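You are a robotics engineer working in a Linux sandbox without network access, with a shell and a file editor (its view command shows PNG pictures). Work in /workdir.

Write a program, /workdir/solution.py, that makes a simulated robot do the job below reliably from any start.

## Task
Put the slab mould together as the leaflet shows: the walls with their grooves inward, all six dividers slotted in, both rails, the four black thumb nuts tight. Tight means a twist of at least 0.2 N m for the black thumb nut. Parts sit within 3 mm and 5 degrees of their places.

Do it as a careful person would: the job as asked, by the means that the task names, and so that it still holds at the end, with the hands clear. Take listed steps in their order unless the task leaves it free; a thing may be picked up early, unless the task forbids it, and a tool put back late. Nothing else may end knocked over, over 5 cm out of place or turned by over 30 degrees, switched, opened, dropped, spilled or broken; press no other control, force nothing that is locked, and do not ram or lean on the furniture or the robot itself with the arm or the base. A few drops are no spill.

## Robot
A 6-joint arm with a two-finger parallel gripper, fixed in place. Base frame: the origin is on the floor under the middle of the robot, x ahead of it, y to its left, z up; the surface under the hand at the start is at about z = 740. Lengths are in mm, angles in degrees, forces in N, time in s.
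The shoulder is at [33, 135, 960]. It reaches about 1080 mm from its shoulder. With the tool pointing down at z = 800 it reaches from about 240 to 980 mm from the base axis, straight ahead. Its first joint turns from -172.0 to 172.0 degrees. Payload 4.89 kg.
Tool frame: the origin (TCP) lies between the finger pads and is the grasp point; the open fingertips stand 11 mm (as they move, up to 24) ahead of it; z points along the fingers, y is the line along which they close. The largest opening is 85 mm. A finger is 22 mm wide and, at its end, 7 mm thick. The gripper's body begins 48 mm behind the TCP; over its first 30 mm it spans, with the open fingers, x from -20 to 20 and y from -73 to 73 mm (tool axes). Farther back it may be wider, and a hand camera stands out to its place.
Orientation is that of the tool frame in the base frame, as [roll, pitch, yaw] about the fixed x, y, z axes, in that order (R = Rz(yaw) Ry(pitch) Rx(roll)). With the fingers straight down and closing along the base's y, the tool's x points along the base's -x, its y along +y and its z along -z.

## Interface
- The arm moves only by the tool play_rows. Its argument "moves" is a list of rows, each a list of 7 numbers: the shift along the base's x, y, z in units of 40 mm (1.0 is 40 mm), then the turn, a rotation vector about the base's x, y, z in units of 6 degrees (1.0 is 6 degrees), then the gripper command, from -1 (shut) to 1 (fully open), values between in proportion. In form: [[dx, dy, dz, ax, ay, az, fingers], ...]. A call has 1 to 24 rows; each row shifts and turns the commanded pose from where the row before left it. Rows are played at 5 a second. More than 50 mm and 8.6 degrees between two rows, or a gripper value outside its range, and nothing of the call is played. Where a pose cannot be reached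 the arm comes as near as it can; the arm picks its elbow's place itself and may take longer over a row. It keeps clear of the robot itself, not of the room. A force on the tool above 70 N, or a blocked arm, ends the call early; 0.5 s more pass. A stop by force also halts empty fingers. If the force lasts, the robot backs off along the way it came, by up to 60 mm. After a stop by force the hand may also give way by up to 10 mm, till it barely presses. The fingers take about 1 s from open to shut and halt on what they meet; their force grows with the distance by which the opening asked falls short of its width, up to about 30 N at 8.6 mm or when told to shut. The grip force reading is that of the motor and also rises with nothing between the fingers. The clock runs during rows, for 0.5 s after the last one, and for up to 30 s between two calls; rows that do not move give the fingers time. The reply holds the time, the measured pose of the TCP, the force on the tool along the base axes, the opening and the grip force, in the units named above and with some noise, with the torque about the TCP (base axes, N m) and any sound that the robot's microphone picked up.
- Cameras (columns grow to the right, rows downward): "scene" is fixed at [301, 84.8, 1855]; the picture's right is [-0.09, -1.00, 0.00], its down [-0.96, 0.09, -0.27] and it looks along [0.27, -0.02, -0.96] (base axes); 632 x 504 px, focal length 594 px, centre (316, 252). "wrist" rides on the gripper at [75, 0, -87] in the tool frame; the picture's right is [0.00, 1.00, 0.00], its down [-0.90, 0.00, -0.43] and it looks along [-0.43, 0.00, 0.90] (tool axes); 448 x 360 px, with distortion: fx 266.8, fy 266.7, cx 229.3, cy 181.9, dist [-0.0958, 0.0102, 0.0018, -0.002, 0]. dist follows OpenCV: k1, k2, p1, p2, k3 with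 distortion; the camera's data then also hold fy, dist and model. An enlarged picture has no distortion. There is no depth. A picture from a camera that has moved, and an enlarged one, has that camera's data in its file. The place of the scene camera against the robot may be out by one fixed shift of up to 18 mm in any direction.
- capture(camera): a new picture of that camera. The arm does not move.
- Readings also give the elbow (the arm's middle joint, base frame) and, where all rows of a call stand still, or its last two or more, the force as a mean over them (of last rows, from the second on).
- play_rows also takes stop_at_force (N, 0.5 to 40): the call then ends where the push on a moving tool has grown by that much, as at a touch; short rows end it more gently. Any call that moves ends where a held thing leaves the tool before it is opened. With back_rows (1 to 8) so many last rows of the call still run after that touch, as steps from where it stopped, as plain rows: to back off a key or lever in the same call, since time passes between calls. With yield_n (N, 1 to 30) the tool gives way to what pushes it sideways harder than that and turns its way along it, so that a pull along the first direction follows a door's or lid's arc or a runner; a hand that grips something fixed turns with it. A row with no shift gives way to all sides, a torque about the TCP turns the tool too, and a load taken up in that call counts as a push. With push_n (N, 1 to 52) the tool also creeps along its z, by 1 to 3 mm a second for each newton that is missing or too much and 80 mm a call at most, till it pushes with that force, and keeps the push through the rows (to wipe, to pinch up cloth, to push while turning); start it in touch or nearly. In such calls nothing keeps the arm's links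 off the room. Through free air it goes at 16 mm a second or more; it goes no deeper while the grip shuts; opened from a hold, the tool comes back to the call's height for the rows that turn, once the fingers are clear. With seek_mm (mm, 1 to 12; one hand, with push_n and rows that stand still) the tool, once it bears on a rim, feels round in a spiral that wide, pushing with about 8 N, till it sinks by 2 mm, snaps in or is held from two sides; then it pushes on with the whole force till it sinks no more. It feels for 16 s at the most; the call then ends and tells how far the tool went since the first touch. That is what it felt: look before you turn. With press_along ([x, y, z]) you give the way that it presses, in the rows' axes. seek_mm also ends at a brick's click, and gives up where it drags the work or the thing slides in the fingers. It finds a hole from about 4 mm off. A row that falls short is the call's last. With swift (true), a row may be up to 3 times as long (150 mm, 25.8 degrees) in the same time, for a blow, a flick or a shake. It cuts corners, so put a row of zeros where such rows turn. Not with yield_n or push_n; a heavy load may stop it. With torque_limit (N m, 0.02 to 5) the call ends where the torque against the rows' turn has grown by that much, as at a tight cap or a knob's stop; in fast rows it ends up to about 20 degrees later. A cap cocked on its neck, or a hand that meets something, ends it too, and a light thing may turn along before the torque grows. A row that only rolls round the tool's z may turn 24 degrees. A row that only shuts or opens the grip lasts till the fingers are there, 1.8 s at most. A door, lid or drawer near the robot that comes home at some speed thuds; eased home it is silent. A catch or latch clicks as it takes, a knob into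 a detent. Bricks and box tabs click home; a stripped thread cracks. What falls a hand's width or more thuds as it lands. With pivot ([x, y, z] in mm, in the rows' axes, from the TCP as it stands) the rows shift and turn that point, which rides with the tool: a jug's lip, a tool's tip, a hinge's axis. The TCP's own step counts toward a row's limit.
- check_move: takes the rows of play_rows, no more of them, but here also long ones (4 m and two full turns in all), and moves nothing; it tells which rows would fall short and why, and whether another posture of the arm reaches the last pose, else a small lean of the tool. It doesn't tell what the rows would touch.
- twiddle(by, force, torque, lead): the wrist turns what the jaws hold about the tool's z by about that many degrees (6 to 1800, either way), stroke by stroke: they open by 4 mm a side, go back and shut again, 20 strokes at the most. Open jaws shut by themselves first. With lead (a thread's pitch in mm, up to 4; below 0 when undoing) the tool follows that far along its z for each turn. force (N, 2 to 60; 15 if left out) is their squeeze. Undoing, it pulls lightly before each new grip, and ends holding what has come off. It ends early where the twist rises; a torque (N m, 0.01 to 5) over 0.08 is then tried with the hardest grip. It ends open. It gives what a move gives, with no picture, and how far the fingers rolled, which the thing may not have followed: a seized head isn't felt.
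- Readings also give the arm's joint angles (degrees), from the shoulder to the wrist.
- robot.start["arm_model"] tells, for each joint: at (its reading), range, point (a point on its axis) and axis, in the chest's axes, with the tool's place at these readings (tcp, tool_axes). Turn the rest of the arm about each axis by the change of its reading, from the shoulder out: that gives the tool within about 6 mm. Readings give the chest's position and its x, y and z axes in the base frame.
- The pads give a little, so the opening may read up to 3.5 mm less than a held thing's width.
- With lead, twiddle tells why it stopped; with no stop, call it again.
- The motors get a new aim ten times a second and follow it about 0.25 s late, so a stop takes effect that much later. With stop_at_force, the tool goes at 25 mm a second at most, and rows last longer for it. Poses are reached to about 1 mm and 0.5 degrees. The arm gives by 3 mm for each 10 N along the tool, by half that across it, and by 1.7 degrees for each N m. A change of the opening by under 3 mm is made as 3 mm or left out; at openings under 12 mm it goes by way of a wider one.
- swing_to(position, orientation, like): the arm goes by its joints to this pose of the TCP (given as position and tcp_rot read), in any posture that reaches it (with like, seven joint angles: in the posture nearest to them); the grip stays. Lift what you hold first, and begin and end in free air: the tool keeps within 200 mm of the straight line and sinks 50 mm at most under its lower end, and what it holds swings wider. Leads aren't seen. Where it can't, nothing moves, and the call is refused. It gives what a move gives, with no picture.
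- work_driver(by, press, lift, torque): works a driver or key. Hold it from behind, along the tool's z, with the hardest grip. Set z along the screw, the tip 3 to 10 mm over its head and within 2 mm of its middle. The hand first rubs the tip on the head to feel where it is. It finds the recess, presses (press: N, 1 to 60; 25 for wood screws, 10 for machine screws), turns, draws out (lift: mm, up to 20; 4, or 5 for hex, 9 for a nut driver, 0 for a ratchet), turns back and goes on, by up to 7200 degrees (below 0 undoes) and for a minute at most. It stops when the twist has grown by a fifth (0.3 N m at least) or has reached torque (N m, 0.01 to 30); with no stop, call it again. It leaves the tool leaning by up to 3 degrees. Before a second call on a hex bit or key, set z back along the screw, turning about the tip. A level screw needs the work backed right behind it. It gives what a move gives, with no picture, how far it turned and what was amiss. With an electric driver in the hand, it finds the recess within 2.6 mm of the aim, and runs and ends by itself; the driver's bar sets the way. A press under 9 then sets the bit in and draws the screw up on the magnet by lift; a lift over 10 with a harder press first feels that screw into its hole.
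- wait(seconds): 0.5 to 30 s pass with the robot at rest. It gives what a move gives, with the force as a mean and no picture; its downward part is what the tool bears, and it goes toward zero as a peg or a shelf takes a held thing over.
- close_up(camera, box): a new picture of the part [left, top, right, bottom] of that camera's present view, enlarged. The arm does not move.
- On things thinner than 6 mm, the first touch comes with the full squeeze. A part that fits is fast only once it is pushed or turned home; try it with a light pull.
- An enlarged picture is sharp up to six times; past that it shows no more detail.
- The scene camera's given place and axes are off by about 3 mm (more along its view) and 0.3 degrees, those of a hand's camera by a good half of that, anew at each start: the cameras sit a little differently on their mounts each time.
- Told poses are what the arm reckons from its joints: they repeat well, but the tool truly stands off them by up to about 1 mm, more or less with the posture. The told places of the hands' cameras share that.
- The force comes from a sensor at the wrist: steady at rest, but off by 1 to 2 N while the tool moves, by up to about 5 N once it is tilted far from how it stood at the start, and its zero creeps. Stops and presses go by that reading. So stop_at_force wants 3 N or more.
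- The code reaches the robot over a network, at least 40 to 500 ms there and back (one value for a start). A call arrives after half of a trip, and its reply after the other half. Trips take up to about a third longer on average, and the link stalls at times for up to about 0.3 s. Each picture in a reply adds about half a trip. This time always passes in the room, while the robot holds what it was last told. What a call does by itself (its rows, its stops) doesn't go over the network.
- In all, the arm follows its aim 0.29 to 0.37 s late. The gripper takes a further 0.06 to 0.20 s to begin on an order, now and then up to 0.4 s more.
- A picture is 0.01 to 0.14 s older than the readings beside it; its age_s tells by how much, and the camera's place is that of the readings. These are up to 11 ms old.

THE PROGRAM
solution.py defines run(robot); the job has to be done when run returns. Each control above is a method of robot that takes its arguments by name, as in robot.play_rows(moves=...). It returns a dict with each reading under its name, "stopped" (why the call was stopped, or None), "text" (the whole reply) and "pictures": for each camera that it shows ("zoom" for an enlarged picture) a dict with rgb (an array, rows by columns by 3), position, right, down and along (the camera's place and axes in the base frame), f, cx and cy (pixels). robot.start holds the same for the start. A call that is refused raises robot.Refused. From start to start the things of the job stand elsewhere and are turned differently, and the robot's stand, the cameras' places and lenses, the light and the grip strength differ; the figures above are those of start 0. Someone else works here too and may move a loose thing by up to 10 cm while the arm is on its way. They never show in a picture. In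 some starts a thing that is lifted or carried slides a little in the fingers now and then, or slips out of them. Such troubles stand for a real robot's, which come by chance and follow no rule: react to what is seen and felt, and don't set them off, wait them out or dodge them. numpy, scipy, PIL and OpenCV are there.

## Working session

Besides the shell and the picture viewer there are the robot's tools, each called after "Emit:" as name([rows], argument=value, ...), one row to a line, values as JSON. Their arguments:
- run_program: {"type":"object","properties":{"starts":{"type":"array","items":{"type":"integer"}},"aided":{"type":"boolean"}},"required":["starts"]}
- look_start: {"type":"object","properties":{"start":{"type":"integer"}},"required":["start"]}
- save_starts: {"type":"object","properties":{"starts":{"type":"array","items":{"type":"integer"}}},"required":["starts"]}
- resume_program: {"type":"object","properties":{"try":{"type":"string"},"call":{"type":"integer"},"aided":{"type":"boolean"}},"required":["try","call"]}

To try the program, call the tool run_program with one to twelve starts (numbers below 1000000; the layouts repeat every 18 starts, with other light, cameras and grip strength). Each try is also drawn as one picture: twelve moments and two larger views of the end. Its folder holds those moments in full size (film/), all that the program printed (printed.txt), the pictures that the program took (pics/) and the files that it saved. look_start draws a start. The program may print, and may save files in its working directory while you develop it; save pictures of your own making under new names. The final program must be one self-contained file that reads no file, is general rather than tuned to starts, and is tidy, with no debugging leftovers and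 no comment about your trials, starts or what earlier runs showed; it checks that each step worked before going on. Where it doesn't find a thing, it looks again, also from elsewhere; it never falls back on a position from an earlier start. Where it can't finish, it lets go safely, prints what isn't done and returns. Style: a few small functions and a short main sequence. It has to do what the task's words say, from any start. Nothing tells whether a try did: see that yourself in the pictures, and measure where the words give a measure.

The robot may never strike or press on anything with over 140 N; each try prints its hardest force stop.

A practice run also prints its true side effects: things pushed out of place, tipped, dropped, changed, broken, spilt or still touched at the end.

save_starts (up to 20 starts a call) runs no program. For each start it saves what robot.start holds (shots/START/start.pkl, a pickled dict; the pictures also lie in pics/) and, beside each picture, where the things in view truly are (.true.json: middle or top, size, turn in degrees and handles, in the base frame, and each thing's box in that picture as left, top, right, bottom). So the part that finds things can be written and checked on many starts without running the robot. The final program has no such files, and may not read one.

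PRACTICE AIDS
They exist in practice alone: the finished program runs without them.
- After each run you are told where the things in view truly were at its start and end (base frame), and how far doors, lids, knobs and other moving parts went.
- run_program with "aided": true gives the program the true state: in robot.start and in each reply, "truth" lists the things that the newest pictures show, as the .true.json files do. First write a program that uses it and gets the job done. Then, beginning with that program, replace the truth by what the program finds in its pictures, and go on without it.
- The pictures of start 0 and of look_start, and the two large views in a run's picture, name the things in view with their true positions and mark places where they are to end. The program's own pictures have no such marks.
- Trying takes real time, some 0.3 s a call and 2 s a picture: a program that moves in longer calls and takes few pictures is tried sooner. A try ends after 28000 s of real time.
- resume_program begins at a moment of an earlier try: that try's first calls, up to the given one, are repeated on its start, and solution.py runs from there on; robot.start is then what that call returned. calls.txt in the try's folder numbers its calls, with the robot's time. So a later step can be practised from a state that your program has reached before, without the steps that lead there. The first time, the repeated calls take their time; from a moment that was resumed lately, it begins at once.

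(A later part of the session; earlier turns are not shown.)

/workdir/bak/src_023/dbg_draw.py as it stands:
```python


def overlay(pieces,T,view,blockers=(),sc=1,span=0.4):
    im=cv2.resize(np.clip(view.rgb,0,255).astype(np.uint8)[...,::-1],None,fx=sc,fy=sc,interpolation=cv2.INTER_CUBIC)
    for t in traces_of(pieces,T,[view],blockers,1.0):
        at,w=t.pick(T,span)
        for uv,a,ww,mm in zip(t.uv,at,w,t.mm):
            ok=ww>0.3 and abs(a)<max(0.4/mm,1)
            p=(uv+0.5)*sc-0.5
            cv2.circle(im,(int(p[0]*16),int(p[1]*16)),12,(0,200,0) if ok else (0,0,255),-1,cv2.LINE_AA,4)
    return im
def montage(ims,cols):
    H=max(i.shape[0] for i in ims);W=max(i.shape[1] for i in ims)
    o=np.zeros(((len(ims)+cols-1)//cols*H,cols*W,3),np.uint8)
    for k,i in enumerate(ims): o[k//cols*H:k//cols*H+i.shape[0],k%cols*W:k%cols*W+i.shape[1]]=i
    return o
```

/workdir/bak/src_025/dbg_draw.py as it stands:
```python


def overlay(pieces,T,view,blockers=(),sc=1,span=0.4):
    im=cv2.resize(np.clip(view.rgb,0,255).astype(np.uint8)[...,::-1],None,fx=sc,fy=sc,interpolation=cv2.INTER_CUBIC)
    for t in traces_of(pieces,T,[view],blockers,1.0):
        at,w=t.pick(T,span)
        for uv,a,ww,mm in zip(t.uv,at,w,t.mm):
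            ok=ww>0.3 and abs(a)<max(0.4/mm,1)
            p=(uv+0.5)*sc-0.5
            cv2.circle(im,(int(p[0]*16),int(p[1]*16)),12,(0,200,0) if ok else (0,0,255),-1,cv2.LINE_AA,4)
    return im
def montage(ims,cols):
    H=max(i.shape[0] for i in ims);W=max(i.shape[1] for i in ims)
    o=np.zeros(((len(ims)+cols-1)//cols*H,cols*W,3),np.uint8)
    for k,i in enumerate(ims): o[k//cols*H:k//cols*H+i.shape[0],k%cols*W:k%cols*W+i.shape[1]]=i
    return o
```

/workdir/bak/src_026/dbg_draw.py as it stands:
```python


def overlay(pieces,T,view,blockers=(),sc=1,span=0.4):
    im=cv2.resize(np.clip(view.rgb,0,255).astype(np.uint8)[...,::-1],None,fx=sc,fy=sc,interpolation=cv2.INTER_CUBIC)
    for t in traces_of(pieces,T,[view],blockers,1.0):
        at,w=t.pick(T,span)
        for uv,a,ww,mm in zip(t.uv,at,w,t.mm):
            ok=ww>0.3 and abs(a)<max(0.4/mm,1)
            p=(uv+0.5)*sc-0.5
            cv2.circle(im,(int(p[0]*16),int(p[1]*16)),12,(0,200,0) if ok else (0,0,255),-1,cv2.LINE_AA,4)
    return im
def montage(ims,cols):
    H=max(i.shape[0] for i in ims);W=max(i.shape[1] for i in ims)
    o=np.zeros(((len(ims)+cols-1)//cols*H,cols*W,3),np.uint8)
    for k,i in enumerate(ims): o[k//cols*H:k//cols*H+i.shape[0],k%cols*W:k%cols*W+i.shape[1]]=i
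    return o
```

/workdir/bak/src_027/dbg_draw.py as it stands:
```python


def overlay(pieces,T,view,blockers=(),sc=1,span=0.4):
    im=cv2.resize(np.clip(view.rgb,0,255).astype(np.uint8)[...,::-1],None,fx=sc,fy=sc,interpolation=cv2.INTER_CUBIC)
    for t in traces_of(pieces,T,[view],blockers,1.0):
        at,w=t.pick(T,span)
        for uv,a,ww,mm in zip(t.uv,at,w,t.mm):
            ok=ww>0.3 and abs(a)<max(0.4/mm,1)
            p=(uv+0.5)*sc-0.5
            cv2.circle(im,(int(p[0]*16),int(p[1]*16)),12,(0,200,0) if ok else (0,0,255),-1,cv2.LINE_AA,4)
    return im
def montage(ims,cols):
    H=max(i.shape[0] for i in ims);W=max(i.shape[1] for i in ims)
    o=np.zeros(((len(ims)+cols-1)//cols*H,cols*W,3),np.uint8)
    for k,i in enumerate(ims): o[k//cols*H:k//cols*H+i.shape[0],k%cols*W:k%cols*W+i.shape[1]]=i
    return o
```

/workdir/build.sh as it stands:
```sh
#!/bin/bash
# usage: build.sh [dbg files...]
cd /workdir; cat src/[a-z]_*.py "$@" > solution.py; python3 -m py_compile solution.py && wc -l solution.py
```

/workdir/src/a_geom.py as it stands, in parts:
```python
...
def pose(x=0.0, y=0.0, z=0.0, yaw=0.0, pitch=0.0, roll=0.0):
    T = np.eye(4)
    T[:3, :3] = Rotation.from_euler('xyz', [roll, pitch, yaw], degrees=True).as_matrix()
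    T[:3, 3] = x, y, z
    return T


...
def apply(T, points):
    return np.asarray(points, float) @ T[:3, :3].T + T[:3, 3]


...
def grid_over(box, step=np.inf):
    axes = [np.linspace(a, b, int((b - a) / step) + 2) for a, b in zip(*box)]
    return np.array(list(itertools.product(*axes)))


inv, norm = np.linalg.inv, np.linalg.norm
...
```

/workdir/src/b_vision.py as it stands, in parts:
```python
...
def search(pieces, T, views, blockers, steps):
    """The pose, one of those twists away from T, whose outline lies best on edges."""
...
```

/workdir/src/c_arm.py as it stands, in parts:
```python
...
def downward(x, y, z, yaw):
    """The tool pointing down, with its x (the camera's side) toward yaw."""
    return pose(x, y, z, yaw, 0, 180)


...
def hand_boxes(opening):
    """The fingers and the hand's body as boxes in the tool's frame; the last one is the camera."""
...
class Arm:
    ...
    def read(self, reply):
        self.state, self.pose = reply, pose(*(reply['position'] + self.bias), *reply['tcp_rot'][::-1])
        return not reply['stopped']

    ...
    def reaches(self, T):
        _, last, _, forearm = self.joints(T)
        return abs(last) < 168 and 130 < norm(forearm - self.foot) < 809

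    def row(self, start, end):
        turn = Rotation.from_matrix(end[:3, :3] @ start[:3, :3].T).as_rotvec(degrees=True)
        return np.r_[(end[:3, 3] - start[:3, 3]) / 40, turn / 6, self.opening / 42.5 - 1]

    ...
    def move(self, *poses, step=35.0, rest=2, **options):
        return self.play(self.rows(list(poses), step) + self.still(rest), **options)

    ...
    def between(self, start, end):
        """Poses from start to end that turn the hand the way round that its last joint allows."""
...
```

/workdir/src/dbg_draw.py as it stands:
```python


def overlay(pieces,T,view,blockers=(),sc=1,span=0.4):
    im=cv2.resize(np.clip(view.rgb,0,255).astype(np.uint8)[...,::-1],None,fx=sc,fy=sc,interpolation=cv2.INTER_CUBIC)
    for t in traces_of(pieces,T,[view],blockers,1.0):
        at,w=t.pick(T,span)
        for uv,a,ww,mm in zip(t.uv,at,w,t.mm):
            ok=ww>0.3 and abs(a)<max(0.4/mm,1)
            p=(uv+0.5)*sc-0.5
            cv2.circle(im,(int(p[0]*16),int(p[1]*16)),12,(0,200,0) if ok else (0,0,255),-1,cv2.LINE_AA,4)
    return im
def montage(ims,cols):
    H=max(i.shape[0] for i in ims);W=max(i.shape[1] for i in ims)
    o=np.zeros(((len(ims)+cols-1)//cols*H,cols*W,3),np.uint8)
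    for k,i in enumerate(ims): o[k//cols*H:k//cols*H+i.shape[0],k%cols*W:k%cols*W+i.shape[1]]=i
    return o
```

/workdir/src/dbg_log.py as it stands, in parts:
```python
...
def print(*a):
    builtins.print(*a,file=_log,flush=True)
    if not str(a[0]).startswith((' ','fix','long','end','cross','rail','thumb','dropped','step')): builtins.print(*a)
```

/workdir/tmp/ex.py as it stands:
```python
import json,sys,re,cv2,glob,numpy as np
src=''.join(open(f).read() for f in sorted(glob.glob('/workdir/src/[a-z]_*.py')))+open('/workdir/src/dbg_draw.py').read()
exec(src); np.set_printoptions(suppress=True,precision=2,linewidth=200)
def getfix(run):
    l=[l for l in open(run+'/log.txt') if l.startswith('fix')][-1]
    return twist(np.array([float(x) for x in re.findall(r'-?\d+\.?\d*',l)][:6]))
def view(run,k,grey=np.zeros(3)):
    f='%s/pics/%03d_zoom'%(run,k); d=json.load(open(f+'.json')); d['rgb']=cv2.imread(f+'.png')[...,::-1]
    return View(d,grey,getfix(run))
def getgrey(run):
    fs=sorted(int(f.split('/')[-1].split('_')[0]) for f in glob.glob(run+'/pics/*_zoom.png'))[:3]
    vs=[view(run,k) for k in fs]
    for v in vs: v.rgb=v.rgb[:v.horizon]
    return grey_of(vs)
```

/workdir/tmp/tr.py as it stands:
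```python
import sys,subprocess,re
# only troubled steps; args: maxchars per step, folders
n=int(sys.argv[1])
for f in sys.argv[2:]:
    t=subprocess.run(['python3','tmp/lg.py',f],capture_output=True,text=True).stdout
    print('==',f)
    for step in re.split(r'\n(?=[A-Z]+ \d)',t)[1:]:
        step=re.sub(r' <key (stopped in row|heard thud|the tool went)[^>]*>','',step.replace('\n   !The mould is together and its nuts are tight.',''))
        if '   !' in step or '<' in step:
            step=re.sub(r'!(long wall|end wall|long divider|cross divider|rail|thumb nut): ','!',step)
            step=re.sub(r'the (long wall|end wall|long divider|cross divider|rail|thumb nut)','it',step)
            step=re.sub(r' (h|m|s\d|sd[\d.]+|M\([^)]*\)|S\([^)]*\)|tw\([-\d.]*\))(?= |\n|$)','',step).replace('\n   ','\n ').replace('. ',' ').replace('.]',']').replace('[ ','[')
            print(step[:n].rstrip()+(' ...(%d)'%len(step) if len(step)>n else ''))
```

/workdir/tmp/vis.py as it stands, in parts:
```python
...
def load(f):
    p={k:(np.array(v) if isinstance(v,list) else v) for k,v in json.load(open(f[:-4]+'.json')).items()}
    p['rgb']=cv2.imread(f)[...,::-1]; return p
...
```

```bash
cd /workdir && python3 tmp/tr.py 900 runs/028_start14[4-9] runs/028_start15[0-5] | cut -c1-420
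```

```text
== runs/028_start144
LW 196 w24.0 <DROP [644 155 906] [-109 21 146]>
 !injected <hunt 0 [664 223.9 763.2] 99 2.16 [2, 2, 2, 2]> <truth [([664, 223, 764], 81, [-177, 42, 5])]> g(r8.6,c0.2,w45,F,t10) w44.8 <DROP [585 134 987] [-89 -39 227]>
 !injected <hunt 0 [666.7 223.6 756.3] 103 2.04 [2, 2, 2, 2]> <truth [([667, 223, 758], 77, [-177, 45, -1])]> g(r12.9,c9.8,w45,F,t13)
 !the fingers met something <hunt 0 [666.7 224.4 756.8] 75 1.99 [2, 2, 2, 2]> <truth [([667, 223, 758], 77, [-177, 45, -1])]> g(r14.2,c10,w45,F,t15)
 !the fingers met something <hunt 0 [668.4 223.9 757 ] 76 1.97 [2, 2, 2, 2]> <truth [([668, 223, 758], 77, [-177, 46, -1])]> g(r13.8,c9.8,w45,F,t14)
 !the fingers met something <hunt 0 [670.3 224.1 757.3] 76 1.97 [2, 2, 2, 2]> <truth [([668, 224, 758], 77, [-178, 46, -1])]> g(r14.9,c9.8,w45,F,t14)
 !the fingers met something <hunt 0 [669.4 224.5 756.9] 75 1.98 [2, 2, 2, 2]> <truth [([668, 224, 75 ...(4454)
== runs/028_start145
LW 188 w24.0 <DROP [410 262 905] [-303 -176 146]>
 !injected <hunt 0 [412.4 305.4 762.3] 0 1.66 [2, 2, 2, 2]> <truth [([411, 305, 762], 0, [-345, -172, 3])]> w24.0 <DROP [568 81 905] [-113 -29 146]>
 !injected <hunt 0 [545.8 132.6 761.6] 59 2.24 [2, 2, 2, 2]> <truth [([544, 132, 762], 58, [-165, -50, 3])]> g(r12.9,c2.3,w45,F,t31) w44.9 <toppled 26.4> <down 0 15.9 [0.3 -0.1 0 ] [451 296 764]> w24.0 <rim [0.1 1.1 43.1] [0.8, 1.0, -3.4]> <seek [0.2 -0.7 -0.2] [0.5, -0.8, -0.1] it sank and bears again, or is h> z-0.2! p-0.2
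EW 512 w16.1 <DROP [773 -287 811] [267 154 51]>
 !injected <hunt 0 [772.9 -287.4 762.5] 1 1.67 [2, 1, 1, 1]> <truth [([772, -288, 762], 0, [268, 153, 2])]> w16.1 <DROP [644 -3 905] [-25 42 146]>
 !injected <hunt 0 [642.4 -147.6 783.1] 88 2.02 [1, 1, 1, 1]> <truth [([641, -148, 782], 90, [120, 31, 22])]> g(r8.6,c0.2,w45,F,t10) w45.1 <toppled 15.6> <down 0 16.1 [0.3 -0.2 4.3] [451 297 760]> w16.1 <rim [-0.5 0.3 43.6] [0.0, -0.2, -0.7]> <seek [-3.5 -0.1 -0.3] [-1.7, 2.9, 7.8]> z-0.3 p0.2
EW 845 w16.1 <rim [-0.2 0.4 42.5] [-0.1, -0.3, -1.1]> <seek [-0.1 -0.1 0 ] [0.5, 0.0, 0.1] it sank and bears again, or is h> z0! p0.2
CD 1047 L0.84 g(r1.5,c7.1,w4,T,t9) w4.0 <rim [-0.1 -0.6 43.3] [0.7, -0.5, 1.2]> <seek [1.7 -0.5 28.9] [1.1, -0.2, 0.7] it sank and bears again, or is h> <rim [1.8 -0.6 28.9] [1.0, -0.1, 1.1]> <seek [1.5 1.2 28.2] [-0.4, -2.7, 6.7]> <rim [1.4 1.3 28.2] [1.2, -0.4, 1.5]> <seek [0.7 3.5 27.9] [0.7, -3.8, 6.2]> z27.9 p30.9 p30.8
 !it is not down in its seat <hunt 0 [613.4 -4.4 813.4] 13 0.78 [1, 1, 1, 1]> <truth [([509, -320, 769], 5, [284, -112, 9]), ([543, -320, 769], 8, [286, -78, 9])]> g(r15.9,c-2.2,w4,F,t13) w4.0 <down 0 2.8 [-0.5 0.3 1.4] [452 296 783]> L0.23
 !it is not as it was <hunt 0 [612.1 -320 768.7] 9 3.2 [1, 2, 1, 2]> <truth [([509, -320, 769], 5, [284, -112, 9]), ([543, -320, 769], 8, [286, -78, 9])]> g(r9.5,c-2.6,w4,F,t9) w4.0 <down 0 4.0 [0.3 -0.5 -0.4] [421 -404 784]> g(r0.6,c5.4,w4,T,t0) w4.0 z0.2 p-0.2
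TN 2257 g(r6.2,c6.2,w25,F,t6) L0.88 g(r6.1,c6.2,w25,F,t6) w25.5
 !it needs a better grip <down 0 -0.1 [-0.4 -0.1 -0 ] [532 298 767]> w25.5 z5.2! tw(-0.1T) p0
== runs/028_start146
LD 528 w4.0 <DROP [450 -285 905] [51 19 145]>
 !injected <hunt 0 [561.3 -396.2 741.8] 89 14.8 [2, 2, 2, 2]> <truth [([562, -394, 742], 90, [143, 145, -18])]> g(r3.3,c7.3,w44,F,t1) w44.0 <down 90 22.0 [0.5 -0.6 0.4] [516 141 762]> <hunt 0 [520.9 121.7 742.3] 89 15.28 [2, 2, 2, 2]> <truth [([522, 118, 742], 90, [-358, 32, -17])]> g(r4.2,c1.3,w44,F,t1) w44.0 <DROP [516 116 951] [-355 27 192]>
 !injected <hunt 0 [376.8 81.9 741.4] 90 15.34 [2, 2, 2, 2]> <truth [([378, 79, 742], 90, [-299, -105, -17])]> g(r3.4,c2,w44,F,t0) w44.0 <DROP [387 59 957] [-280 -92 198]>
 !injected <hunt 0 [309.2 40.6 741.6] 91 15.22 [2, 2, 2, 2]> <truth [([309, 42, 742], 90, [-252, -168, -17])]> g(r3.4,c5.1,w44,F,t12) <key out of reach, approached as far as the arm can row 11 (row 11: the arm would meet the robot's body; short by 4.0 mm > w0.0
 !the fingers missed it <hunt 0 [307.6 45.8 742.3] 89 15.73 [2, 2, 2, 2]> ...(4746)
== runs/028_start147
LD 483 w3.9 <DROP [449 -446 905] [-109 204 146]>
 !injected <hunt 0 [417.2 -554.2 776.2] 8 5.42 [2, 1, 2, 1]> <truth [([414, -559, 776], 8, [-148, 317, 17])]> g(r18.3,c-2.7,w4,F,t8) w3.9 <down 0 4.4 [0.5 -0.8 -0.7] [634 -401 784]> L0.55
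 !it is not as it was <hunt 0 [623.7 -380.3 742.4] 87 14.33 [2, 2, 2, 2]> <truth [([620, -386, 742], 90, [-213, 56, -17])]> g(r2.6,c3.2,w44,F,t3)
 !stopped in row 1: the held thing left the tool
 !stopped in row 3: the held thing left the tool <hunt 0 [634.6 -397.9 742.2] 91 15.6 [2, 2, 2, 2]> <truth [([636, -396, 742], 90, [-232, 55, -17])]> g(r3.8,c1.8,w44,F,t1) w43.9 <toppled 3.9> <down 0 23.2 [0.1 -0.1 3.5] [671 -366 761]> w3.9 <DROP [670 -367 905] [-241 11 146]>
 !injected <hunt 0 [672 -363.9 761.6] 1 5.2 [2, 1, 2, 1]> <truth [([670, -369, 762], 0, [-243, 13, 3])]> w3.9 z0.8! p0.2
CD 942 w3.9 <DROP [453 -234 905] [12 31 145]>
 !injected <hunt 0 [439.5 -247 819.3] 12 1.72 [1, 1, 1, 1]> <truth [([439, -248, 820], 12, [15, 50, 61])]> g(r19.7,c-2.3,w4,F,t12) w3.9 <DROP [450 -237 948] [13 35 189]>
 !injected <hunt 0 [442.7 -243.2 817.7] 12 1.56 [1, 1, 1, 1]> <truth [([440, -248, 820], 12, [14, 50, 61])]> g(r15.8,c2.8,w4,F,t12) w3.9 <down 138 8.2 [0.3 -0.2 -1 ] [678 -20 774]> <hunt 0 [694 -25.3 741.7] 89 10.08 [1, 1, 1, 1]> <truth [([694, -27, 742], 90, [-62, -278, -18])]> g(r3.6,c1.8,w44,F,t1) w43.9 <toppled 3.7> <down 0 23.0 [-0 -0.2 3.3] [671 -367 761]> w3.9 z-1.6 p0.1
R 1515 w20.0
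 !stopped in row 5: the held thing left the tool <hunt 0 [932.9 -79.1 755.8] 2 1.37 [1, 2, 1, 2]> <truth [([932, -81, 756], 0, [-286, -374, -4])]> w20.0 z0.2! p0.3
TN 1962 w26.0 <rim [-0.4 0.2 13.1] [-0.1, -0.1, 0.3]> <seek [1.3 0.1 4.3] [0.3, -0.5, 1.0] it sank and bears again, or is h> z4.3! tw(1T) p0.1
TN 2246 g(r6.2,c6.2,w25,F,t6) g(r6.1,c6.2,w25,F,t6) w25.3
 !it needs a better grip <down 0 -0.1 [0.1 -0.1 0.1] [766 -171 767]> w26.0 z4.6! tw(-0.1 it turns too hard, or the strokes slip, at about 0.30 N 2) tw(0.8T) p0.1
TN 2609 g(r6.2,c9.8,w25,F,t24) L0.86 g(r6.2,c9.8,w25,F,t24) w25.5
 !it needs a better grip <down 0 -0.5 [1 -0.1 -0 ] [744 -140 769]> w25.5 z5.6! tw(-0.2T) p0.4
== runs/028_start148
CD 592 w4.0 <DROP [562 -501 905] [275 -3 145]>
 !injected <hunt 0 [558 -526 768.5] 1 2.14 [1, 1, 1, 1]> <truth [([558, -526, 769], 0, [300, -7, 9])]> w4.0 z-0.5 p0.2
TN 1657 L0.83 w25.3 <DROP [675 -114 906] [-115 94 146]>
 !injected <hunt 0 [723.1 -69.9 750 ] 36 0.89 [1, 1, 1, 1]> <truth [([723, -70, 751], 39, [-161, 140, -9])]> g(r1.5,c5.1,w25,F,t42) w25.3 <down 0 -7.1 [-0.4 -0.2 0.6] [439 44 773]> w25.5 <rim [-0.4 -0 12.7] [-1.1, 0.1, 0.5]> <seek [0.7 0.3 4.5] [-0.4, -0.4, 0.6] it sank and bears again, or is h> z4.5! tw(0.2T) p0.3 <again 5.0 2 the twist at the wrist rose to the torque asked for> <again 0.0 2 the twist at the wrist r
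 !
== runs/028_start149
LW 111 w24.1 <DROP [478 -36 905] [159 -136 146]>
 !injected <hunt 0 [478.9 -23.8 752 ] 89 2.22 [2, 2, 2, 2]> <truth [([479, -23, 752], 90, [157, -149, -7])]> g(r7.5,c2.4,w45,F,t12) w45.1 <toppled 29.2> <down 0 -7.5 [-0.3 0.3 22.7] [407 11 766]> L0.45
 !it is not as it was <hunt 0 [400.5 72.1 762.4] 0 1.67 [2, 2, 2, 2]> <truth [([399, 72, 762], 0, [227, -251, 3])]> g(r19.8,c-4.7,w24,F,t0) w24.1 <down 0 3.6 [-0.6 0.5 0 ] [407 15 776]> w24.1 H(-0.1,2.6,-1.8|0.90) H(-0.2,2.6,-1.9|0.90) z1.9! p0.9
LW 477 w24.1 <DROP [613 119 906] [9 -276 146]>
 !injected <hunt 0 [608.6 169.2 762.8] 1 1.66 [2, 2, 2, 2]> <truth [([608, 169, 762], 0, [9, -327, 3])]> w24.1
 !stopped in row 3: the held thing left the tool <hunt 0 [607.2 168.9 762.9] 1 1.69 [2, 2, 2, 2]> <truth [([606, 169, 762], 0, [11, -327, 3])]> g(r17.5,c-4.6,w24,F,t1) w24.1 <down 0 3.6 [-0 -0 0.8] [493 263 776]> w24.1 H(0.4,1.7,1.5|0.90) z0.9! p0.7
LD 937 w4.1 <DROP [675 -220 905] [-18 67 145]>
 !injected <hunt 0 [688.2 -320.8 742.3] 88 15.01 [2, 2, 2, 2]> <truth [([688, -320, 742], 90, [-21, 167, -18])]> g(r4.1,c8.8,w44,F,t2) w43.7 <down 90 20.6 [0.5 -0.3 1.5] [404 82 763]> <hunt 0 [409.2 9.7 741.7] 90 15.5 [2, 2, 2, 2]> <truth [([407, 15, 742], 90, [225, -194, -17])]> g(r4,c1.4,w44,F,t0) w44.0
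 !stopped in row 21: the held thing left the tool
 !it has left the fingers <hunt 0 [452.3 -36.4 742.1] 89 15.21 [2, 2, 2, 2]> <truth [([447, -39, 742], 90, [191, -136, -17])]> g(r3.5,c2,w44,F,t1) w43.7 <toppled 4.1> <down 0 22.6 [-0.4 -0.5 3.2] [407 15 761]> L0.89 w4.1 z0.2 p0.5
LD 1356 L0.81 w4.1
 !stopped in row 6: the held thing left the tool <hunt 0 [657.1 -467.3 760.4] 82 13.74 [2, 2, 2, 2]> <truth [([658, -462, 762], 90, [23, 306, 2])]> g(r3.9,c13.4,w44,F,t15) w43.7 <down 90 22.0 [-0.1 -0 4.7] [411 -78 760]> <hunt 0 [408 14.3 741.6] 89 15.52 [2, 2, 2, 2]> <truth [([407, 9, 742], 90, [226, -188, -17])]> g(r3.4,c2.1,w44,F,t1) w44.0 <DROP [414 -5 969] [219 -173 210]>
 !injected <hunt 0 [411.6 -52 742.1] 89 15.34 [2, 2, 2, 2]> <truth [([414, -50, 742], 90, [225, -128, -17])]> g(r3.9,c1.6,w44,F,t1) w44.0
 !stopped in row 7: the held thing left the tool
 !it has left the fingers <hunt 0 [416.6 -44.7 741.8] 89 15.33 [2, 2, 2, 2]> <truth [([412, -47, 742], 90, [226, -132, -17])]> g(r3.6,c1.9,w44,F,t1) w44.0 <toppled 4.1> <down 0 22.9 [-0.3 0.2 2.9] [407 15 761]> w4.1 z-0.8 p0.5
CD 1922 L0.73 g(r0,c6.1,w4,T,t0) w4.1 <rim [-0 0.7 28.6] [0.4, -0.2, 2.2]> <seek [-0.9 -0.5 27.9] [2.5, 2.1, 8.0]> <rim [-0.6 -0.4 28 ] [0.2, -0.1, 2.1]> <seek [-1.2 -0.5 27.6] [0.4, 2.8, 10.7]> z27.6 p31.4 p31.3
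 !it is not down in its seat <hunt 0 [629.1 -164.3 811.2] 12 1.08 [1, 1, 1, 1]> <truth [([628, -164, 811], 12, [22, 6, 51]), ([608, -449, 769], 0, [71, 288, 9])]> g(r16,c-2.2,w4,F,t12) w4.1 <down 0 3.3 [0.8 0.4 0.1] [493 263 784]> L0.72 w4.1 H(-0,-2.8,-0.1|0.89) <rim [0.9 0.3 28.8] [-0.3, 0.0, 1.8]> <seek [0.7 -0.1 28.7] [0.2, 1.5, 8.1]> <rim [1.1 -0.1 28.8] [0.0, 0.0, 2.1]> <seek [1.2 -0.4 28.8] [-1.0, 4.0, 11.0]> z
 !it is not down in its seat <hunt 0 [631.5 -166.7 812.5] 13 1.16 [2, 1, 1, 1]> <truth [([630, -166, 812], 12, [21, 8, 52])]> g(r16.8,c-2.1,w4,F,t13) w4.1 <down 0 3.5 [-0 -0.1 0.7] [411 165 783]> L0.57
 !it is not as it was <hunt 0 [513.5 -424.9 769.2] ...(1057)
TN 2825 L0.06
 !it is not as it was <hunt 0 [494 44.4 747.7] 6 0.71 [1, 1, 1, 1]> <truth [([492, 44, 748], 0, [137, -215, -11])]> w25.9 z4.9! tw(-0T) p0.8
TN 4006 g(r2.2,c3.8,w25,T,t0) L0.78 g(r2.2,c3.9,w25,T,t0) w25.9 <rim [-0.4 0.3 12.3] [0.4, -0.7, 1.4]> <seek [1.1 -0.6 4.3] [0.4, -0.1, 2.4] it sank and bears again, or is h> z4.3! tw(0.4T) p0.5
== runs/028_start150
LW 101 w24.0 <DROP [548 -125 905] [-30 -55 145]>
 !injected <hunt 0 [547.1 72.1 774.4] 5 1.58 [2, 2, 2, 2]> <truth [([548, 72, 775], 5, [-227, -47, 15])]> g(r30.7,c-4.2,w24,F,t5) w24.0 <down 0 4.1 [0.4 -0.6 -0.3] [340 -114 776]> w24.0 z0.5 p0
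LD 531 w4.0 <DROP [615 -183 905] [31 9 146]>
 !injected <hunt 0 [613.1 -162.8 805.9] 12 3.53 [2, 1, 2, 1]> <truth [([614, -158, 805], 12, [6, 9, 46])]> g(r46.1,c-2.2,w4,F,t12) w4.0 <down 0 3.3 [-0.3 0.3 1.1] [381 -65 783]> L0.89 w4.0 z0.5! p-0.3
== runs/028_start151
LW 187 w24.1
 !stopped in row 5: the held thing left the tool <hunt 0 [639.5 134 762.7] 0 1.69 [2, 2, 2, 2]> <truth [([641, 134, 762], 0, [-97, -325, 2])]> w24.1 z0.5 p-0.3
EW 388 w15.8
 !stopped in row 5: the held thing left the tool <hunt 0 [805 -494.6 761.8] 0 1.56 [1, 1, 1, 1]> <truth [([806, -495, 762], 0, [-232, 311, 3])]> w15.8 z0.2 p-0.5
LD 528 w4.0 <DROP [670 -433 904] [-99 242 145]>
 !injected <hunt 0 [670 -433 768.5] 0 6.14 [2, 1, 2, 1]> <truth [([672, -433, 769], 0, [-101, 243, 10])]> w4.0 z0.4 p-0.6
CD 739 w4.0 <DROP [548 -226 904] [14 30 145]>
 !injected <hunt 0 [543.7 -196.4 834 ] 6 1.68 [2, 1, 2, 1]> <truth [([547, -202, 826], 1, [13, 6, 67])]> g(r35.1,c2.2,w4,F,t6) w4.0 <down 138 0.3 [0.4 0.1 6.8] [531 77 774]> <hunt 0 [551.7 85.3 741.8] 89 10.32 [1, 1, 1, 1]> <truth [([553, 85, 742], 90, [-7, -281, -18])]> g(r3.8,c1.7,w44,F,t1) w43.6 <toppled 4.0> <down 0 23.7 [-0.1 0.2 3.5] [545 79 760]> w4.0 z0.3! p-0.2
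CD 1047 w4.0 <DROP [576 -321 905] [-10 126 146]>
 !injected <hunt 0 [600.3 -445.6 761 ] 88 9.71 [1, 1, 1, 1]> <truth [([602, -446, 762], 90, [-31, 252, 3])]> g(r2.2,c3.3,w44,F,t2) w43.9 <toppled 3.6> <down 0 23.6 [0.4 0.3 8.6] [545 80 755]> w4.0 z0.5 p-0
CD 1251 w4.0 <DROP [599 -169 905] [-40 -25 146]>
 !injected <hunt 0 [591.3 -203.5 823 ] 2 1.75 [2, 1, 2, 1]> <truth [([592, -203, 826], 1, [-31, 9, 67])]> g(r22.7,c-3.2,w4,F,t2) w4.0 <down 0 5.3 [0.8 -0.2 -1.4] [545 79 783]> w4.0 z1.2! p-0.4
R 1509 w20.1
 !it keeps sliding in the fingers <down 0 -0.4 [-0.4 -0.2 1 ] [549 119 765]> w20.1 H(0.1,-2.5,-1|0.99) z2.3! p-0.2
== runs/028_start152
LW 97 w24.1 <DROP [472 15 905] [33 208 145]>
 !injected <hunt 0 [506.8 108.9 762 ] 0 1.7 [2, 2, 2, 2]> <truth [([507, 110, 762], 0, [59, 306, 2])]> w24.1 <DROP [489 79 905] [44 273 146]>
 !injected <hunt 0 [507 112 762] 0 1.71 [2, 2, 2, 2]> <truth [([507, 113, 762], 0, [58, 309, 2])]> g(r19.5,c-4.7,w24,F,t0) w24.1 <down 0 5.6 [0.4 0.4 -1.5] [483 315 776]> w24.1 z1.4! p-0.2
R 946 w20.1 <DROP [454 -72 905] [25 119 146]>
 !injected <hunt 0 [560.8 25.7 749.7] 90 1.08 [1, 2, 1, 2]> <truth [([561, 26, 750], 90, [121, 228, -9])]> g(r17.6,c-0.7,w9,F,t0) w8.8 <down 48 -9.1 [-0.4 -0.5 -1.2] [496 223 770]> <hunt 0 [482.8 214.8 744.5] 4 1.81 [2, 2, 2, 2]> <truth [([482, 216, 744], 180, [23, 409, -15])]> w20.1 z0.2! p0.1
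R 1169 w20.1 <DROP [565 -72 906] [135 132 146]>
 !injected <hunt 0 [530.5 48.4 744.3] 1 1.31 [1, 2, 1, 2]> <truth [([531, 49, 744], 180, [89, 248, -16])]> w20.1 z0.3! p0.1
TN 1977 g(r2.7,c3.4,w25,T,t0) L0.78 g(r6.1,c6.3,w25,F,t6) w25.5
 !it needs a better grip <down 0 -0.4 [0.2 0 0.2] [522 315 767]> w25.5 <rim [-0.4 0.6 13.4] [0.7, -0.1, -0.9]> <seek [0.7 0.2 4.8] [1.7, 0.4, -0.2] it sank and bears again, or is h> z4.8! tw(0.3T) p0.2 <again 1.0 2 the twist at the wrist rose to the torque asked for> <again 1.0 2 the twist at the wrist rose to the torque asked for> <again 1.0 2 the twist at the wrist rose to the torque asked for> <again 20.0 2 the tw
 !
== runs/028_start153
EW 292 L0.87 w16.0 <DROP [595 -280 905] [175 63 145]>
 !injected <hunt 0 [606.2 -400.2 748.7] 91 2.3 [1, 1, 1, 1]> <truth [([606, -400, 748], 90, [294, 76, -12])]> g(r0,c5.4,w45,F,t1)
 !the fingers met something <hunt 0 [606.2 -399.9 748.6] 90 3.37 [1, 2, 1, 2]> <truth [([606, -400, 748], 90, [294, 76, -12])]> g(r0,c5.3,w45,F,t0)
 !the fingers met something <hunt 0 [607.9 -394.8 747.3] 90 3.4 [1, 2, 1, 2]> <truth [([606, -400, 748], 90, [294, 76, -12])]> g(r0,c5.3,w45,F,t0)
 !the fingers met something <hunt 0 [606.2 -400 748.7] 88 3.36 [1, 2, 1, 2]> <truth [([606, -400, 748], 90, [294, 76, -12])]> g(r0,c5.4,w45,F,t2) w45.2 <toppled 15.5> <down 0 15.6 [0 0.2 3.8] [448 232 761]> w16.0 z0.7! p0.6
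LD 879 L0.41
 !it is not as it was <hunt 0 [555.3 -414 769 ] 7 5.75 [2, 2, 2, 2]> <truth [([556, -413, 769], 7, [308, 26, 9])]> g(r10.4,c-2.7,w4,F,t7) w4.0 <down 0 4.5 [-0.5 -0.1 -0.1] [408 236 783]> L0.44
 !it is not as it was <hunt 0 [387.8 229.8 741.4] 89 15.1 [2, 2, 2, 2]> <truth [([391, 226, 742], 90, [-327, -153, -17])]> g(r3.3,c2.2,w44,F,t1) w44.0 <DROP [393 -33 974] [-67 -145 215]>
 !injected <hunt 0 [388.1 -15.8 741.8] 88 14.13 [2, 2, 2, 2]> <truth [([388, -19, 742], 90, [-82, -151, -17])]> g(r2.9,c11.2,w44,F,t2)
 !stopped in row 6: the held thing left the tool <hunt 0 [393.4 -22.6 742.8] 91 14.89 [2, 2, 2, 2]> <truth [([394, -21, 742], 90, [-80, -144, -17])]> g(r2.5,c11.5,w44,F,t1) w44.0 <down 90 21.0 [0.2 0.3 2.2] [459 162 761]> <hunt 0 [407.3 238.3 741.9] 91 15.25 [2, 2, 2, 2]> <truth [([410, 235, 742], 90, [-337, -134, -17])]> g(r3.8,c1.6,w44,F,t1) w44.0 <toppled 4.0> <down ...(1947)
TN 2479 L0.03
 !it is not as it was <hunt 0 [323.8 -17.7 747.5] 1 0.75 [1, 1, 1, 1]> <truth []> <key out of reach, approached as far as the arm can row 6 (row 6: the arm would meet the robot's body; short by 4.0 mm an> w0.0
 !the fingers missed it <hunt 0 [324.1 -18 747.5] 3 0.92 [1, 1, 1, 1]> <truth []> g(r7.1,c-0.7,w25,F,t0) w0.0
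 !the fingers missed it <hunt 0 [324.2 -17.6 747.5] 6 0.68 [1, 1, 1, 1]> <truth []> g(r7.2,c0.2,w25,F,t0) w0.0
 !the fingers missed it <hunt 0 [324.1 -17.8 747.7] 4 0.93 [1, 1, 1, 1]> <truth []> g(r7.4,c-0.4,w25,F,t0) w0.0
 !the fingers missed it <hunt 0 [323.8 -17.7 747.6] 3 0.75 [1, 1, 1, 1]> <truth []> w0.0
 !the fingers missed it <hunt 0 [323.6 -17.5 747.3] 3 0.71 [1, 1, 1, 1]> <truth []> w0.0
 !the fingers missed it <hunt 0 [324 -17.5 747.6] 5 0.68 [1, 1, 1, 1]> <truth []> g(r7.2,c-0.1,w25,F,t0) w0.0
 !the fingers missed it <hunt 0 [324 -17.9 747.3] 4 0.9 ...(2271)
== runs/028_start154
LW 164 w23.9 <rim [0.1 -0.2 50 ] [-0.4, 0.3, -1.2]> <seek [-2.7 1.5 -0.4] [-6.2, -1.5, 6.1]> z-0.4 p0.3
EW 238 w16.0 <DROP [644 -104 906] [40 22 147]>
 !injected <hunt 0 [661.2 -245.1 775.2] 12 1.93 [1, 1, 1, 2]> <truth [([662, -244, 775], 12, [181, 17, 16])]> g(r21.8,c-3.7,w16,F,t12) w16.0 <down 0 -1.3 [-0.4 1 5.8] [357 -115 776]> w16.0 <DROP [384 -98 905] [-7 -234 146]>
 !injected <hunt 0 [323.7 -105.7 748 ] 89 2.68 [1, 1, 1, 1]> <truth [([325, -105, 748], 90, [-10, -294, -11])]> g(r14.5,c-0.6,w45,F,t1) w44.8
 !stopped in row 10: the held thing left the tool
 !it has left the fingers <hunt 0 [341.7 -115.3 747.7] 89 2.73 [1, 1, 1, 1]> <truth [([342, -114, 748], 90, [2, -278, -11])]> g(r14.3,c-0.6,w45,F,t1) w45.2 <toppled 15.7> <down 0 16.0 [0.1 1.1 4.4] [432 236 760]> w16.0 z0.1 p0.4
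EW 620 g(r6.8,c4.1,w16,T,t8) g(r6,c3.9,w16,T,t7) w16.0 <DROP [695 -351 905] [293 32 145]>
 !injected <hunt 0 [830 -327.4 762.3] 0 1.62 [1, 1]> <truth [([837, -325, 762], 0, [290, 177, 2])]> g(r5,c3.7,w16,T,t6) w16.0 z0.1 p0.2
CD 862 w4.0 <DROP [550 -268 905] [187 -98 145]>
 !injected <hunt 0 [503 -358 768.4] 1 2.09 [1, 1, 1, 1]> <truth [([504, -357, 769], 0, [268, -157, 9])]> w4.0 z0.4 p0.3
== runs/028_start155
LD 369 w4.1 <DROP [640 46 905] [-21 98 146]>
 !injected <hunt 0 [616.1 -55.1 778.2] 78 10.85 [2, 2, 2, 2]> <truth [([618, -56, 778], 78, [4, 200, 18])]> g(r5.3,c8.4,w44,F,t21) w44.0 <down 90 22.6 [0.1 0.7 3.8] [466 419 758]> <hunt 0 [429.9 382 741.5] 90 15.57 [2, 2, 2, 2]> <truth [([435, 386, 742], 90, [176, -247, -18])]> g(r3.6,c1.8,w44,F,t0) w44.0 <toppled 4.1> <down 0 23.3 [0.2 -0.1 3 ] [434 386 761]> L0.48
 !it is not as it was <hunt 0 [660 -132.2 768.9] 4 5.5 [2, 2, 2, 2]> <truth [([661, -133, 769], 3, [-36, 278, 9])]> g(r11.4,c-3.1,w4,F,t4) w4.1 <down 0 3.8 [-0.1 -0.2 0.1] [360 -15 783]> L0.83 w4.1 <rim [0.8 0.1 45.9] [0.5, -0.5, 2.0]> <seek [0.3 -0 23.1] [0.1, 0.6, 1.1] it sank and bears again, or is h> <rim [0.3 -0.1 23.1] [-0.1, 0.2, 1.6]> <seek [-0.6 1.1 22.8] [-0.6, -0.7, 7.5]> <rim [-0.6 1.1 22.8] [-0.7, 0.3, 2
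LD 1266 L0.21
 !it is not as it was <hunt 0 [420.1 399.6 742.3] 88 15.29 [2, 2, 2, 2]> <truth [([417, 396, 742], 90, [194, -257, -18])]> g(r3.4,c2.1,w44,F,t2)
 !stopped in row 3: the held thing left the tool
 !stopped in row 3: the held thing left the tool <hunt 0 [433.2 387.3 741.7] 89 15.71 [2, 2, 2, 2]> <truth [([432, 384, 742], 90, [180, -245, -18])]> g(r3.3,c2.2,w44,F,t1) w43.7 <toppled 4.1> <down 0 23.2 [0.3 -0.4 2.9] [435 386 761]> w4.1 z1.2 p0
CD 1534 L0.69
 !it is not as it was <hunt 0 [588.8 -139.1 768.6] 8 2.89 [1, 2, 1, 2]> <truth [([590, -140, 769], 8, [34, 283, 9])]> g(r8.2,c0.6,w4,F,t4) w4.1 <down 0 -5.0 [0.1 -0.3 -0.3] [434 435 793]> L0.21
 !it is not as it was <hunt 0 [548.5 -141.7 768.9] 9 2.74 [1, 2, 1, 2]> <truth [([550, -142, 769], 8, [75, 284, 9])]> g(r1.9,c4.6,w4,F,t3) w4.1 <down 0 -6.6 [-0 0.1 0.3] [399 35 794]> w4.1 z1 p0.2
CD 1813 L0.24
 !it is not as it was <hunt 0 [475 -148.7 768.9] 7 2.52 [1, 2, 1, 2]> <truth [([476, -149, 769], 7, [149, 289, 9]), ([510, -146, 769], 3, [115, 287, 9])]> g(r1.6,c12.7,w4,F,t33) w4.4 <down 0 -27.6 [0.3 0.6 21.3] [397 53 795]> L0.79 w4.1 H(0,5.8,-0.1|1.00) H(0.1,5.7,-0.1|1.00) <rim [-0.5 -0.2 18.7] [-0.3, -0.1, -0.7]> <seek [1.8 0.9 -3.5] [-1.9, 0.4, 9.9]> z-3.5 p-0.5
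CD 1996 L0
 !it is not as it was <hunt 0 [560.5 -436.6 828.9] 94 0.82 [1, 1, 2, 1]> <truth [([259, -6, 742], 90, [362, 141, -18])]>
 !there is no way to grip it <hunt 0 [775.2 -405.5 815.8] 134 0.79 [2, 2, 1, 1]> <truth [([259, -6, 742], 90, [362, 141, -18])]> g(r9.2,c2,w4,F,t46) w0.0
 !the fingers missed it <hunt 0 [669.6 -518.4 820.7] 83 0.61 [2, 1, 1, 1]> <truth [([259, -6, 742], 90, [362, 141, -18])]>
 !there is no way to grip it <hunt 0 [680.8 -366.2 822.6] 113 0.52 [1, 2, 1, 1]> <hunt 0 [687.5 -450.7 828.5] 82 0.67 [1, 1, 2, 1]> <truth [([259, -6, 742], 90, [362, 141, -18])]>
 !there is no way to grip it <hunt 0 [759.8 -389.3 819.2] 102 0.98 [1, 1, 1, 2]> <truth [([259, -6, 742], 90, [362, 141, -18])]> g(r6.9,c20.3,w4,F,t57) w0.0
 !the fingers missed it <hunt 0 [742.2 -321.8 830 ] 120 0.58 [2, 1, 1, 1]> <hunt 0 [744 -387.8 821.6] 121 0.75 [1, 1, 1, 2]> <truth [([259, -6, 742], 90, ...(5028)
```

```bash
cd /workdir && python3 - <<'E'
import pickle
o=pickle.load(open('runs/029_start146/log.pkl','rb'))
for x,y,z,t in o[13*3:13*4][::3]: print(x,y,t[:300])
E
cat > src/dbg_reach.py <<'E'


import pickle
def run(robot):
    arm=Arm(robot); print(robot.start['chest position'],arm.foot); out=[]
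    home=downward(520,0,950,180); arm.move(*arm.between(arm.pose,home))
    rng=np.random.default_rng(1)
    while len(out)<420:
        b=rng.uniform(-60,60); z=rng.choice([765,765,800,905,905,1020,1080]); yaw=rng.uniform(-180,180); lean=rng.choice([0,0,0,15,30,42]); ld=rng.uniform(-180,180)
        def at(r): return pose(yaw=b)@pose(r,0,z,ld,lean)@downward(0,0,0,yaw-ld)
        S=at(560); 
        if not arm.reaches(S): continue
        poses=arm.between(arm.pose,S)+[at(r) for r in (450,400,360,330,300,270,240,210,180)]
        rows=[arm.row(a,c).tolist() for a,c in zip([arm.pose]+poses,poses)]
        try: r=robot.check_move(moves=rows)
        except robot.Refused as e: continue
        out.append((b,z,yaw,lean,ld,np.array(poses),r['text']))
    pickle.dump(out,open('log.pkl','wb'))
E
./build.sh src/dbg_reach.py
```

```text
280 -360 every row is in reach
280 -180 every row is in reach
280 0 would fall short: row 2 (row 2: the arm would meet the robot's body; short by 130.0 mm and 0.0 degrees; no clear posture reaches the last pose from here; it does with the tool turned by [-2.0, 15.0, 0.0] degrees about the base axes)
280 180 every row is in reach
280 360 every row is in reach
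1430 solution.py
```

Emit:
run_program(starts=[146], aided=true)

```text
start 146: the program ran to its end; ended at 161 s after 421 calls; force stops 0; side effects: none; picture: runs/030_start146/film.png
truly, at the start (base frame, mm): slab mould base middle [439.0, -231.0, 784.0], turned -98.0 degrees; long wall middle [537.0, 133.0, 762.0], turned 85.0 degrees; end wall middle [834.0, -536.0, 762.0], turned 53.0 degrees; long divider middle [706.0, -603.0, 769.0], turned -97.0 degrees; clamp rail middle [668.0, 73.0, 756.0], turned -78.0 degrees; long wall middle [601.0, 96.0, 762.0], turned 89.0 degrees; end wall middle [679.0, -387.0, 762.0], turned -25.0 degrees; long divider middle [740.0, -607.0, 769.0], turned -97.0 degrees; clamp rail middle [721.0, 85.0, 756.0], turned -78.0 degrees; cross divider middle [571.0, -588.0, 769.0], turned -97.0 degrees; cross divider middle [605.0, -591.0, 769.0], turned -97.0 degrees; cross divider middle [638.0, -595.0, 769.0], turned -97.0 degrees; cross divider middle [672.0, -599.0, 769.0], turned -97.0 degrees; black thumb nut middle [944.0, 39.0, 748.0], turned 35.0 degrees; black thumb nut middle [652.0, -130.0, 748.0], turned 99.0 degrees; black thumb nut middle [752.0, -309.0, 748.0], turned -80.0 degrees
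truly, at the end (base frame, mm): slab mould base middle [439.0, -231.0, 784.0], turned -98.0 degrees; long wall middle [537.0, 133.0, 762.0], turned 85.0 degrees; end wall middle [834.0, -536.0, 762.0], turned 53.0 degrees; long divider middle [706.0, -603.0, 769.0], turned -97.0 degrees; clamp rail middle [668.0, 73.0, 756.0], turned -78.0 degrees; long wall middle [601.0, 96.0, 762.0], turned 89.0 degrees; end wall middle [679.0, -387.0, 762.0], turned -25.0 degrees; long divider middle [740.0, -607.0, 769.0], turned -97.0 degrees; clamp rail middle [721.0, 85.0, 756.0], turned -78.0 degrees; cross divider middle [571.0, -588.0, 769.0], turned -97.0 degrees; cross divider middle [605.0, -591.0, 769.0], turned -97.0 degrees; cross divider middle [638.0, -595.0, 769.0], turned -97.0 degrees; cross divider middle [672.0, -599.0, 769.0], turned -97.0 degrees; black thumb nut middle [944.0, 39.0, 748.0], turned 35.0 degrees; black thumb nut middle [652.0, -130.0, 748.0], turned 99.0 degrees; black thumb nut middle [752.0, -309.0, 748.0], turned -80.0 degrees
[-0.0, 0.1, 959.8] [6.000e+01 1.000e-01 9.598e+02]
```

```bash
cd /workdir && cat > tmp/body.py <<'E'
exec(open('tmp/ex.py').read())
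import pickle
o=pickle.load(open('runs/030_start146/log.pkl','rb'))
rows=[]
for b,z,yaw,lean,ld,poses,t in o:
    m=re.search(r'row (\d+) \(row \d+: ([^;]*);',t) or re.search(r'row (\d+): ([^;]*);',t)
    n=len(poses)
    first=int(m.group(1))-1 if m else n
    why=m.group(2) if m else ''
    rows.append((b,z,yaw,lean,ld,poses,first,why))
from collections import Counter
print(Counter(r[-1] for r in rows)); print(o[3][-1]); print(o[5][-1])
# radius of hand points at last ok pose and first bad pose
P=np.vstack([grid_over(b) for b in hand_boxes(85)])
for z in (765,800,905,1020,1080):
    ok=[];bad=[]
    for b,zz,yaw,lean,ld,poses,first,why in rows:
        if zz!=z or first<len(poses)-9 or (why and 'body' not in why): continue
        def rad(T):
            p=apply(T,P); return norm(p[:,:2],axis=1).min()
        ok.append(rad(poses[first-1]))
        if first<len(poses): bad.append((rad(poses[first]),b,yaw,lean,ld,norm(poses[first][:2,3])))
    bad.sort(reverse=True)
    print(z,len(ok),'ok min',np.sort(ok)[[0,len(ok)//2,-1]].round(),'bad max',np.round(bad[:6]).astype(int).tolist())
E
python3 tmp/body.py
```

```text
Counter({"the arm would meet the robot's body": 333, '': 42, 'joint 6 at its end (1 is at the shoulder)': 25, "the arm can't take that pose from this posture": 20})
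would fall short: row 11 (row 11: the arm would meet the robot's body; short by 4.0 mm and 0.0 degrees; no clear posture reaches the last pose from here; it does with the tool turned by [-9.0, 10.0, 7.0] degrees about the base axes)
would fall short: row 10, 11, 12 (row 10: the arm would meet the robot's body; short by 33.0 mm and 0.0 degrees; no clear posture reaches the last pose from here)
765 120 ok min [135. 255. 412.] bad max [[302, 22, 105, 42, -172, 450], [287, -52, 52, 42, 161, 450], [283, -48, 39, 42, 171, 450], [277, -42, -84, 42, 141, 400], [275, -1, 132, 30, -141, 400], [274, -55, 10, 30, 151, 400]]
800 66 ok min [151. 252. 423.] bad max [[316, -4, 72, 42, -159, 450], [303, -17, 112, 42, 173, 450], [300, 43, -109, 42, 173, 450], [296, -34, -80, 30, 149, 400], [278, 15, 140, 30, 146, 400], [272, -3, -58, 30, 154, 400]]
905 105 ok min [118. 194. 419.] bad max [[311, -32, -79, 42, 173, 450], [294, 21, 158, 42, -172, 450], [275, -18, 101, 30, -174, 400], [269, 20, -121, 30, -171, 400], [256, -34, -164, 42, 135, 400], [255, 55, -67, 0, 79, 330]]
1020 46 ok min [111. 163. 320.] bad max [[280, 57, -23, 0, -78, 360], [263, 55, -159, 0, 102, 360], [260, 40, -19, 42, 83, 330], [207, 52, 77, 42, 63, 270], [185, 7, -121, 15, -131, 270], [168, 17, 33, 42, -86, 240]]
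1080 38 ok min [ 80. 108. 369.] bad max [[319, 57, -41, 0, -91, 400], [284, 57, 105, 30, 93, 360], [232, 25, -127, 42, 130, 360], [228, -59, -168, 42, -67, 300], [143, -29, 71, 30, -134, 240], [116, 16, 156, 30, -122, 240]]
```

```bash
cd /workdir
python3 - <<'E'
import glob,json,numpy as np,re
seen={}
for f in sorted(glob.glob('shots/*/pics/*scene.true.json')+glob.glob('shots/*/*scene.true.json')):
    s=int(f.split('/')[1]); d=json.load(open(f)); d=d if isinstance(d,list) else d.get('things',d)
    if s%18 in seen: continue
    seen[s%18]=d
for k in sorted(seen):
    d=seen[k]; b=[t for t in d if 'base' in t['name']]
    out=''
    if b:
        c=np.array(b[0]['centre'][:2]); a=np.radians(b[0]['yaw']); R=np.array([[np.cos(a),-np.sin(a)],[np.sin(a),np.cos(a)]])
        st=[np.linalg.norm(c+R@(x*116,y*93.5)) for x in(-1,1) for y in (-1,1)]
        out='base r %d studs min %d'%(np.linalg.norm(c),min(st))
    rs=sorted((int(np.hypot(*t['centre'][:2])),t['name']) for t in d)
    print(k,out,rs[:2],rs[-1])
E
ls runs/022_start45; sed -n 1,12p tmp/s4.py
```

```text
0 base r 626 studs min 538 [(549, 'cross divider'), (571, 'long wall')] (972, 'black thumb nut')
1 base r 602 studs min 509 [(513, 'long wall'), (602, 'slab mould base')] (935, 'end wall')
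2 base r 496 studs min 376 [(496, 'slab mould base'), (553, 'long wall')] (991, 'end wall')
3 base r 526 studs min 400 [(526, 'slab mould base'), (530, 'cross divider')] (981, 'black thumb nut')
4 base r 620 studs min 500 [(370, 'long wall'), (414, 'long wall')] (998, 'end wall')
5 base r 667 studs min 529 [(403, 'long wall'), (505, 'black thumb nut')] (1023, 'end wall')
6 base r 624 studs min 508 [(319, 'long wall'), (579, 'long wall')] (1002, 'end wall')
7 base r 594 studs min 453 [(458, 'long wall'), (594, 'slab mould base')] (943, 'end wall')
8 base r 458 studs min 323 [(443, 'long wall'), (458, 'slab mould base')] (958, 'end wall')
9 base r 546 studs min 445 [(451, 'long wall'), (538, 'cross divider')] (925, 'end wall')
10 base r 623 studs min 510 [(393, 'long wall'), (534, 'cross divider')] (926, 'end wall')
11 base r 635 studs min 506 [(512, 'cross divider'), (544, 'cross divider')] (946, 'end wall')
12 base r 625 studs min 514 [(550, 'long wall'), (625, 'slab mould base')] (964, 'end wall')
13 base r 590 studs min 467 [(574, 'long wall'), (590, 'slab mould base')] (939, 'end wall')
14 base r 622 studs min 503 [(422, 'long wall'), (552, 'black thumb nut')] (987, 'end wall')
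15 base r 545 studs min 406 [(529, 'long wall'), (545, 'slab mould base')] (973, 'black thumb nut')
16 base r 675 studs min 526 [(513, 'long wall'), (637, 'black thumb nut')] (1048, 'end wall')
17 base r 719 studs min 591 [(546, 'long wall'), (569, 'cross divider')] (1099, 'long wall')
calls.txt
film
film.png
log.pkl
pics
printed.txt
solution.py
from rec import *
for f in sorted(glob.glob('runs/022_start*/log.pkl')):
    s=int(f.split('start')[1].split('/')[0]); D=pickle.load(open(f,'rb')); views=unpack(D); tr=truth(s); B=D['board']
    t=time.time(); out=[]
    for shape,n in ((LONG_DIVIDER,2),(CROSS_DIVIDER,4)):
        c=candidates(shape,views,B@pose(0,-200),640)
        c=[(m,*confirm(alone(shape),T,views)) for m,T in c[:n+(4 if shape in (NUT,CROSS_DIVIDER) else 2)]]
        out.append(shape.name[:6]+' '+' '.join('%.1f/%d%s'%(m,sh*100,'' if np.hypot(*err(shape,T,tr)[:2])<20 else '*') for m,T,sh in c)+' e%.1f'%max([0]+[e for e in [np.hypot(*err(shape,T,tr)[:2]) for m,T,sh in c[:n]] if e<20]))
    c=candidates(SEAM,views,B@pose(-580,-200,0,-90),110,8)
    print(s,'|'.join(out),round(time.time()-t),'seam',[(round(float(m),1),int(apply(inv(B),T[:3,3])[0]),int(apply(inv(B),T[:3,3])[1]),round(float(yaw_of(T)),1)) for m,T in c[:2]],round(float(yaw_of(B)),1))
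```

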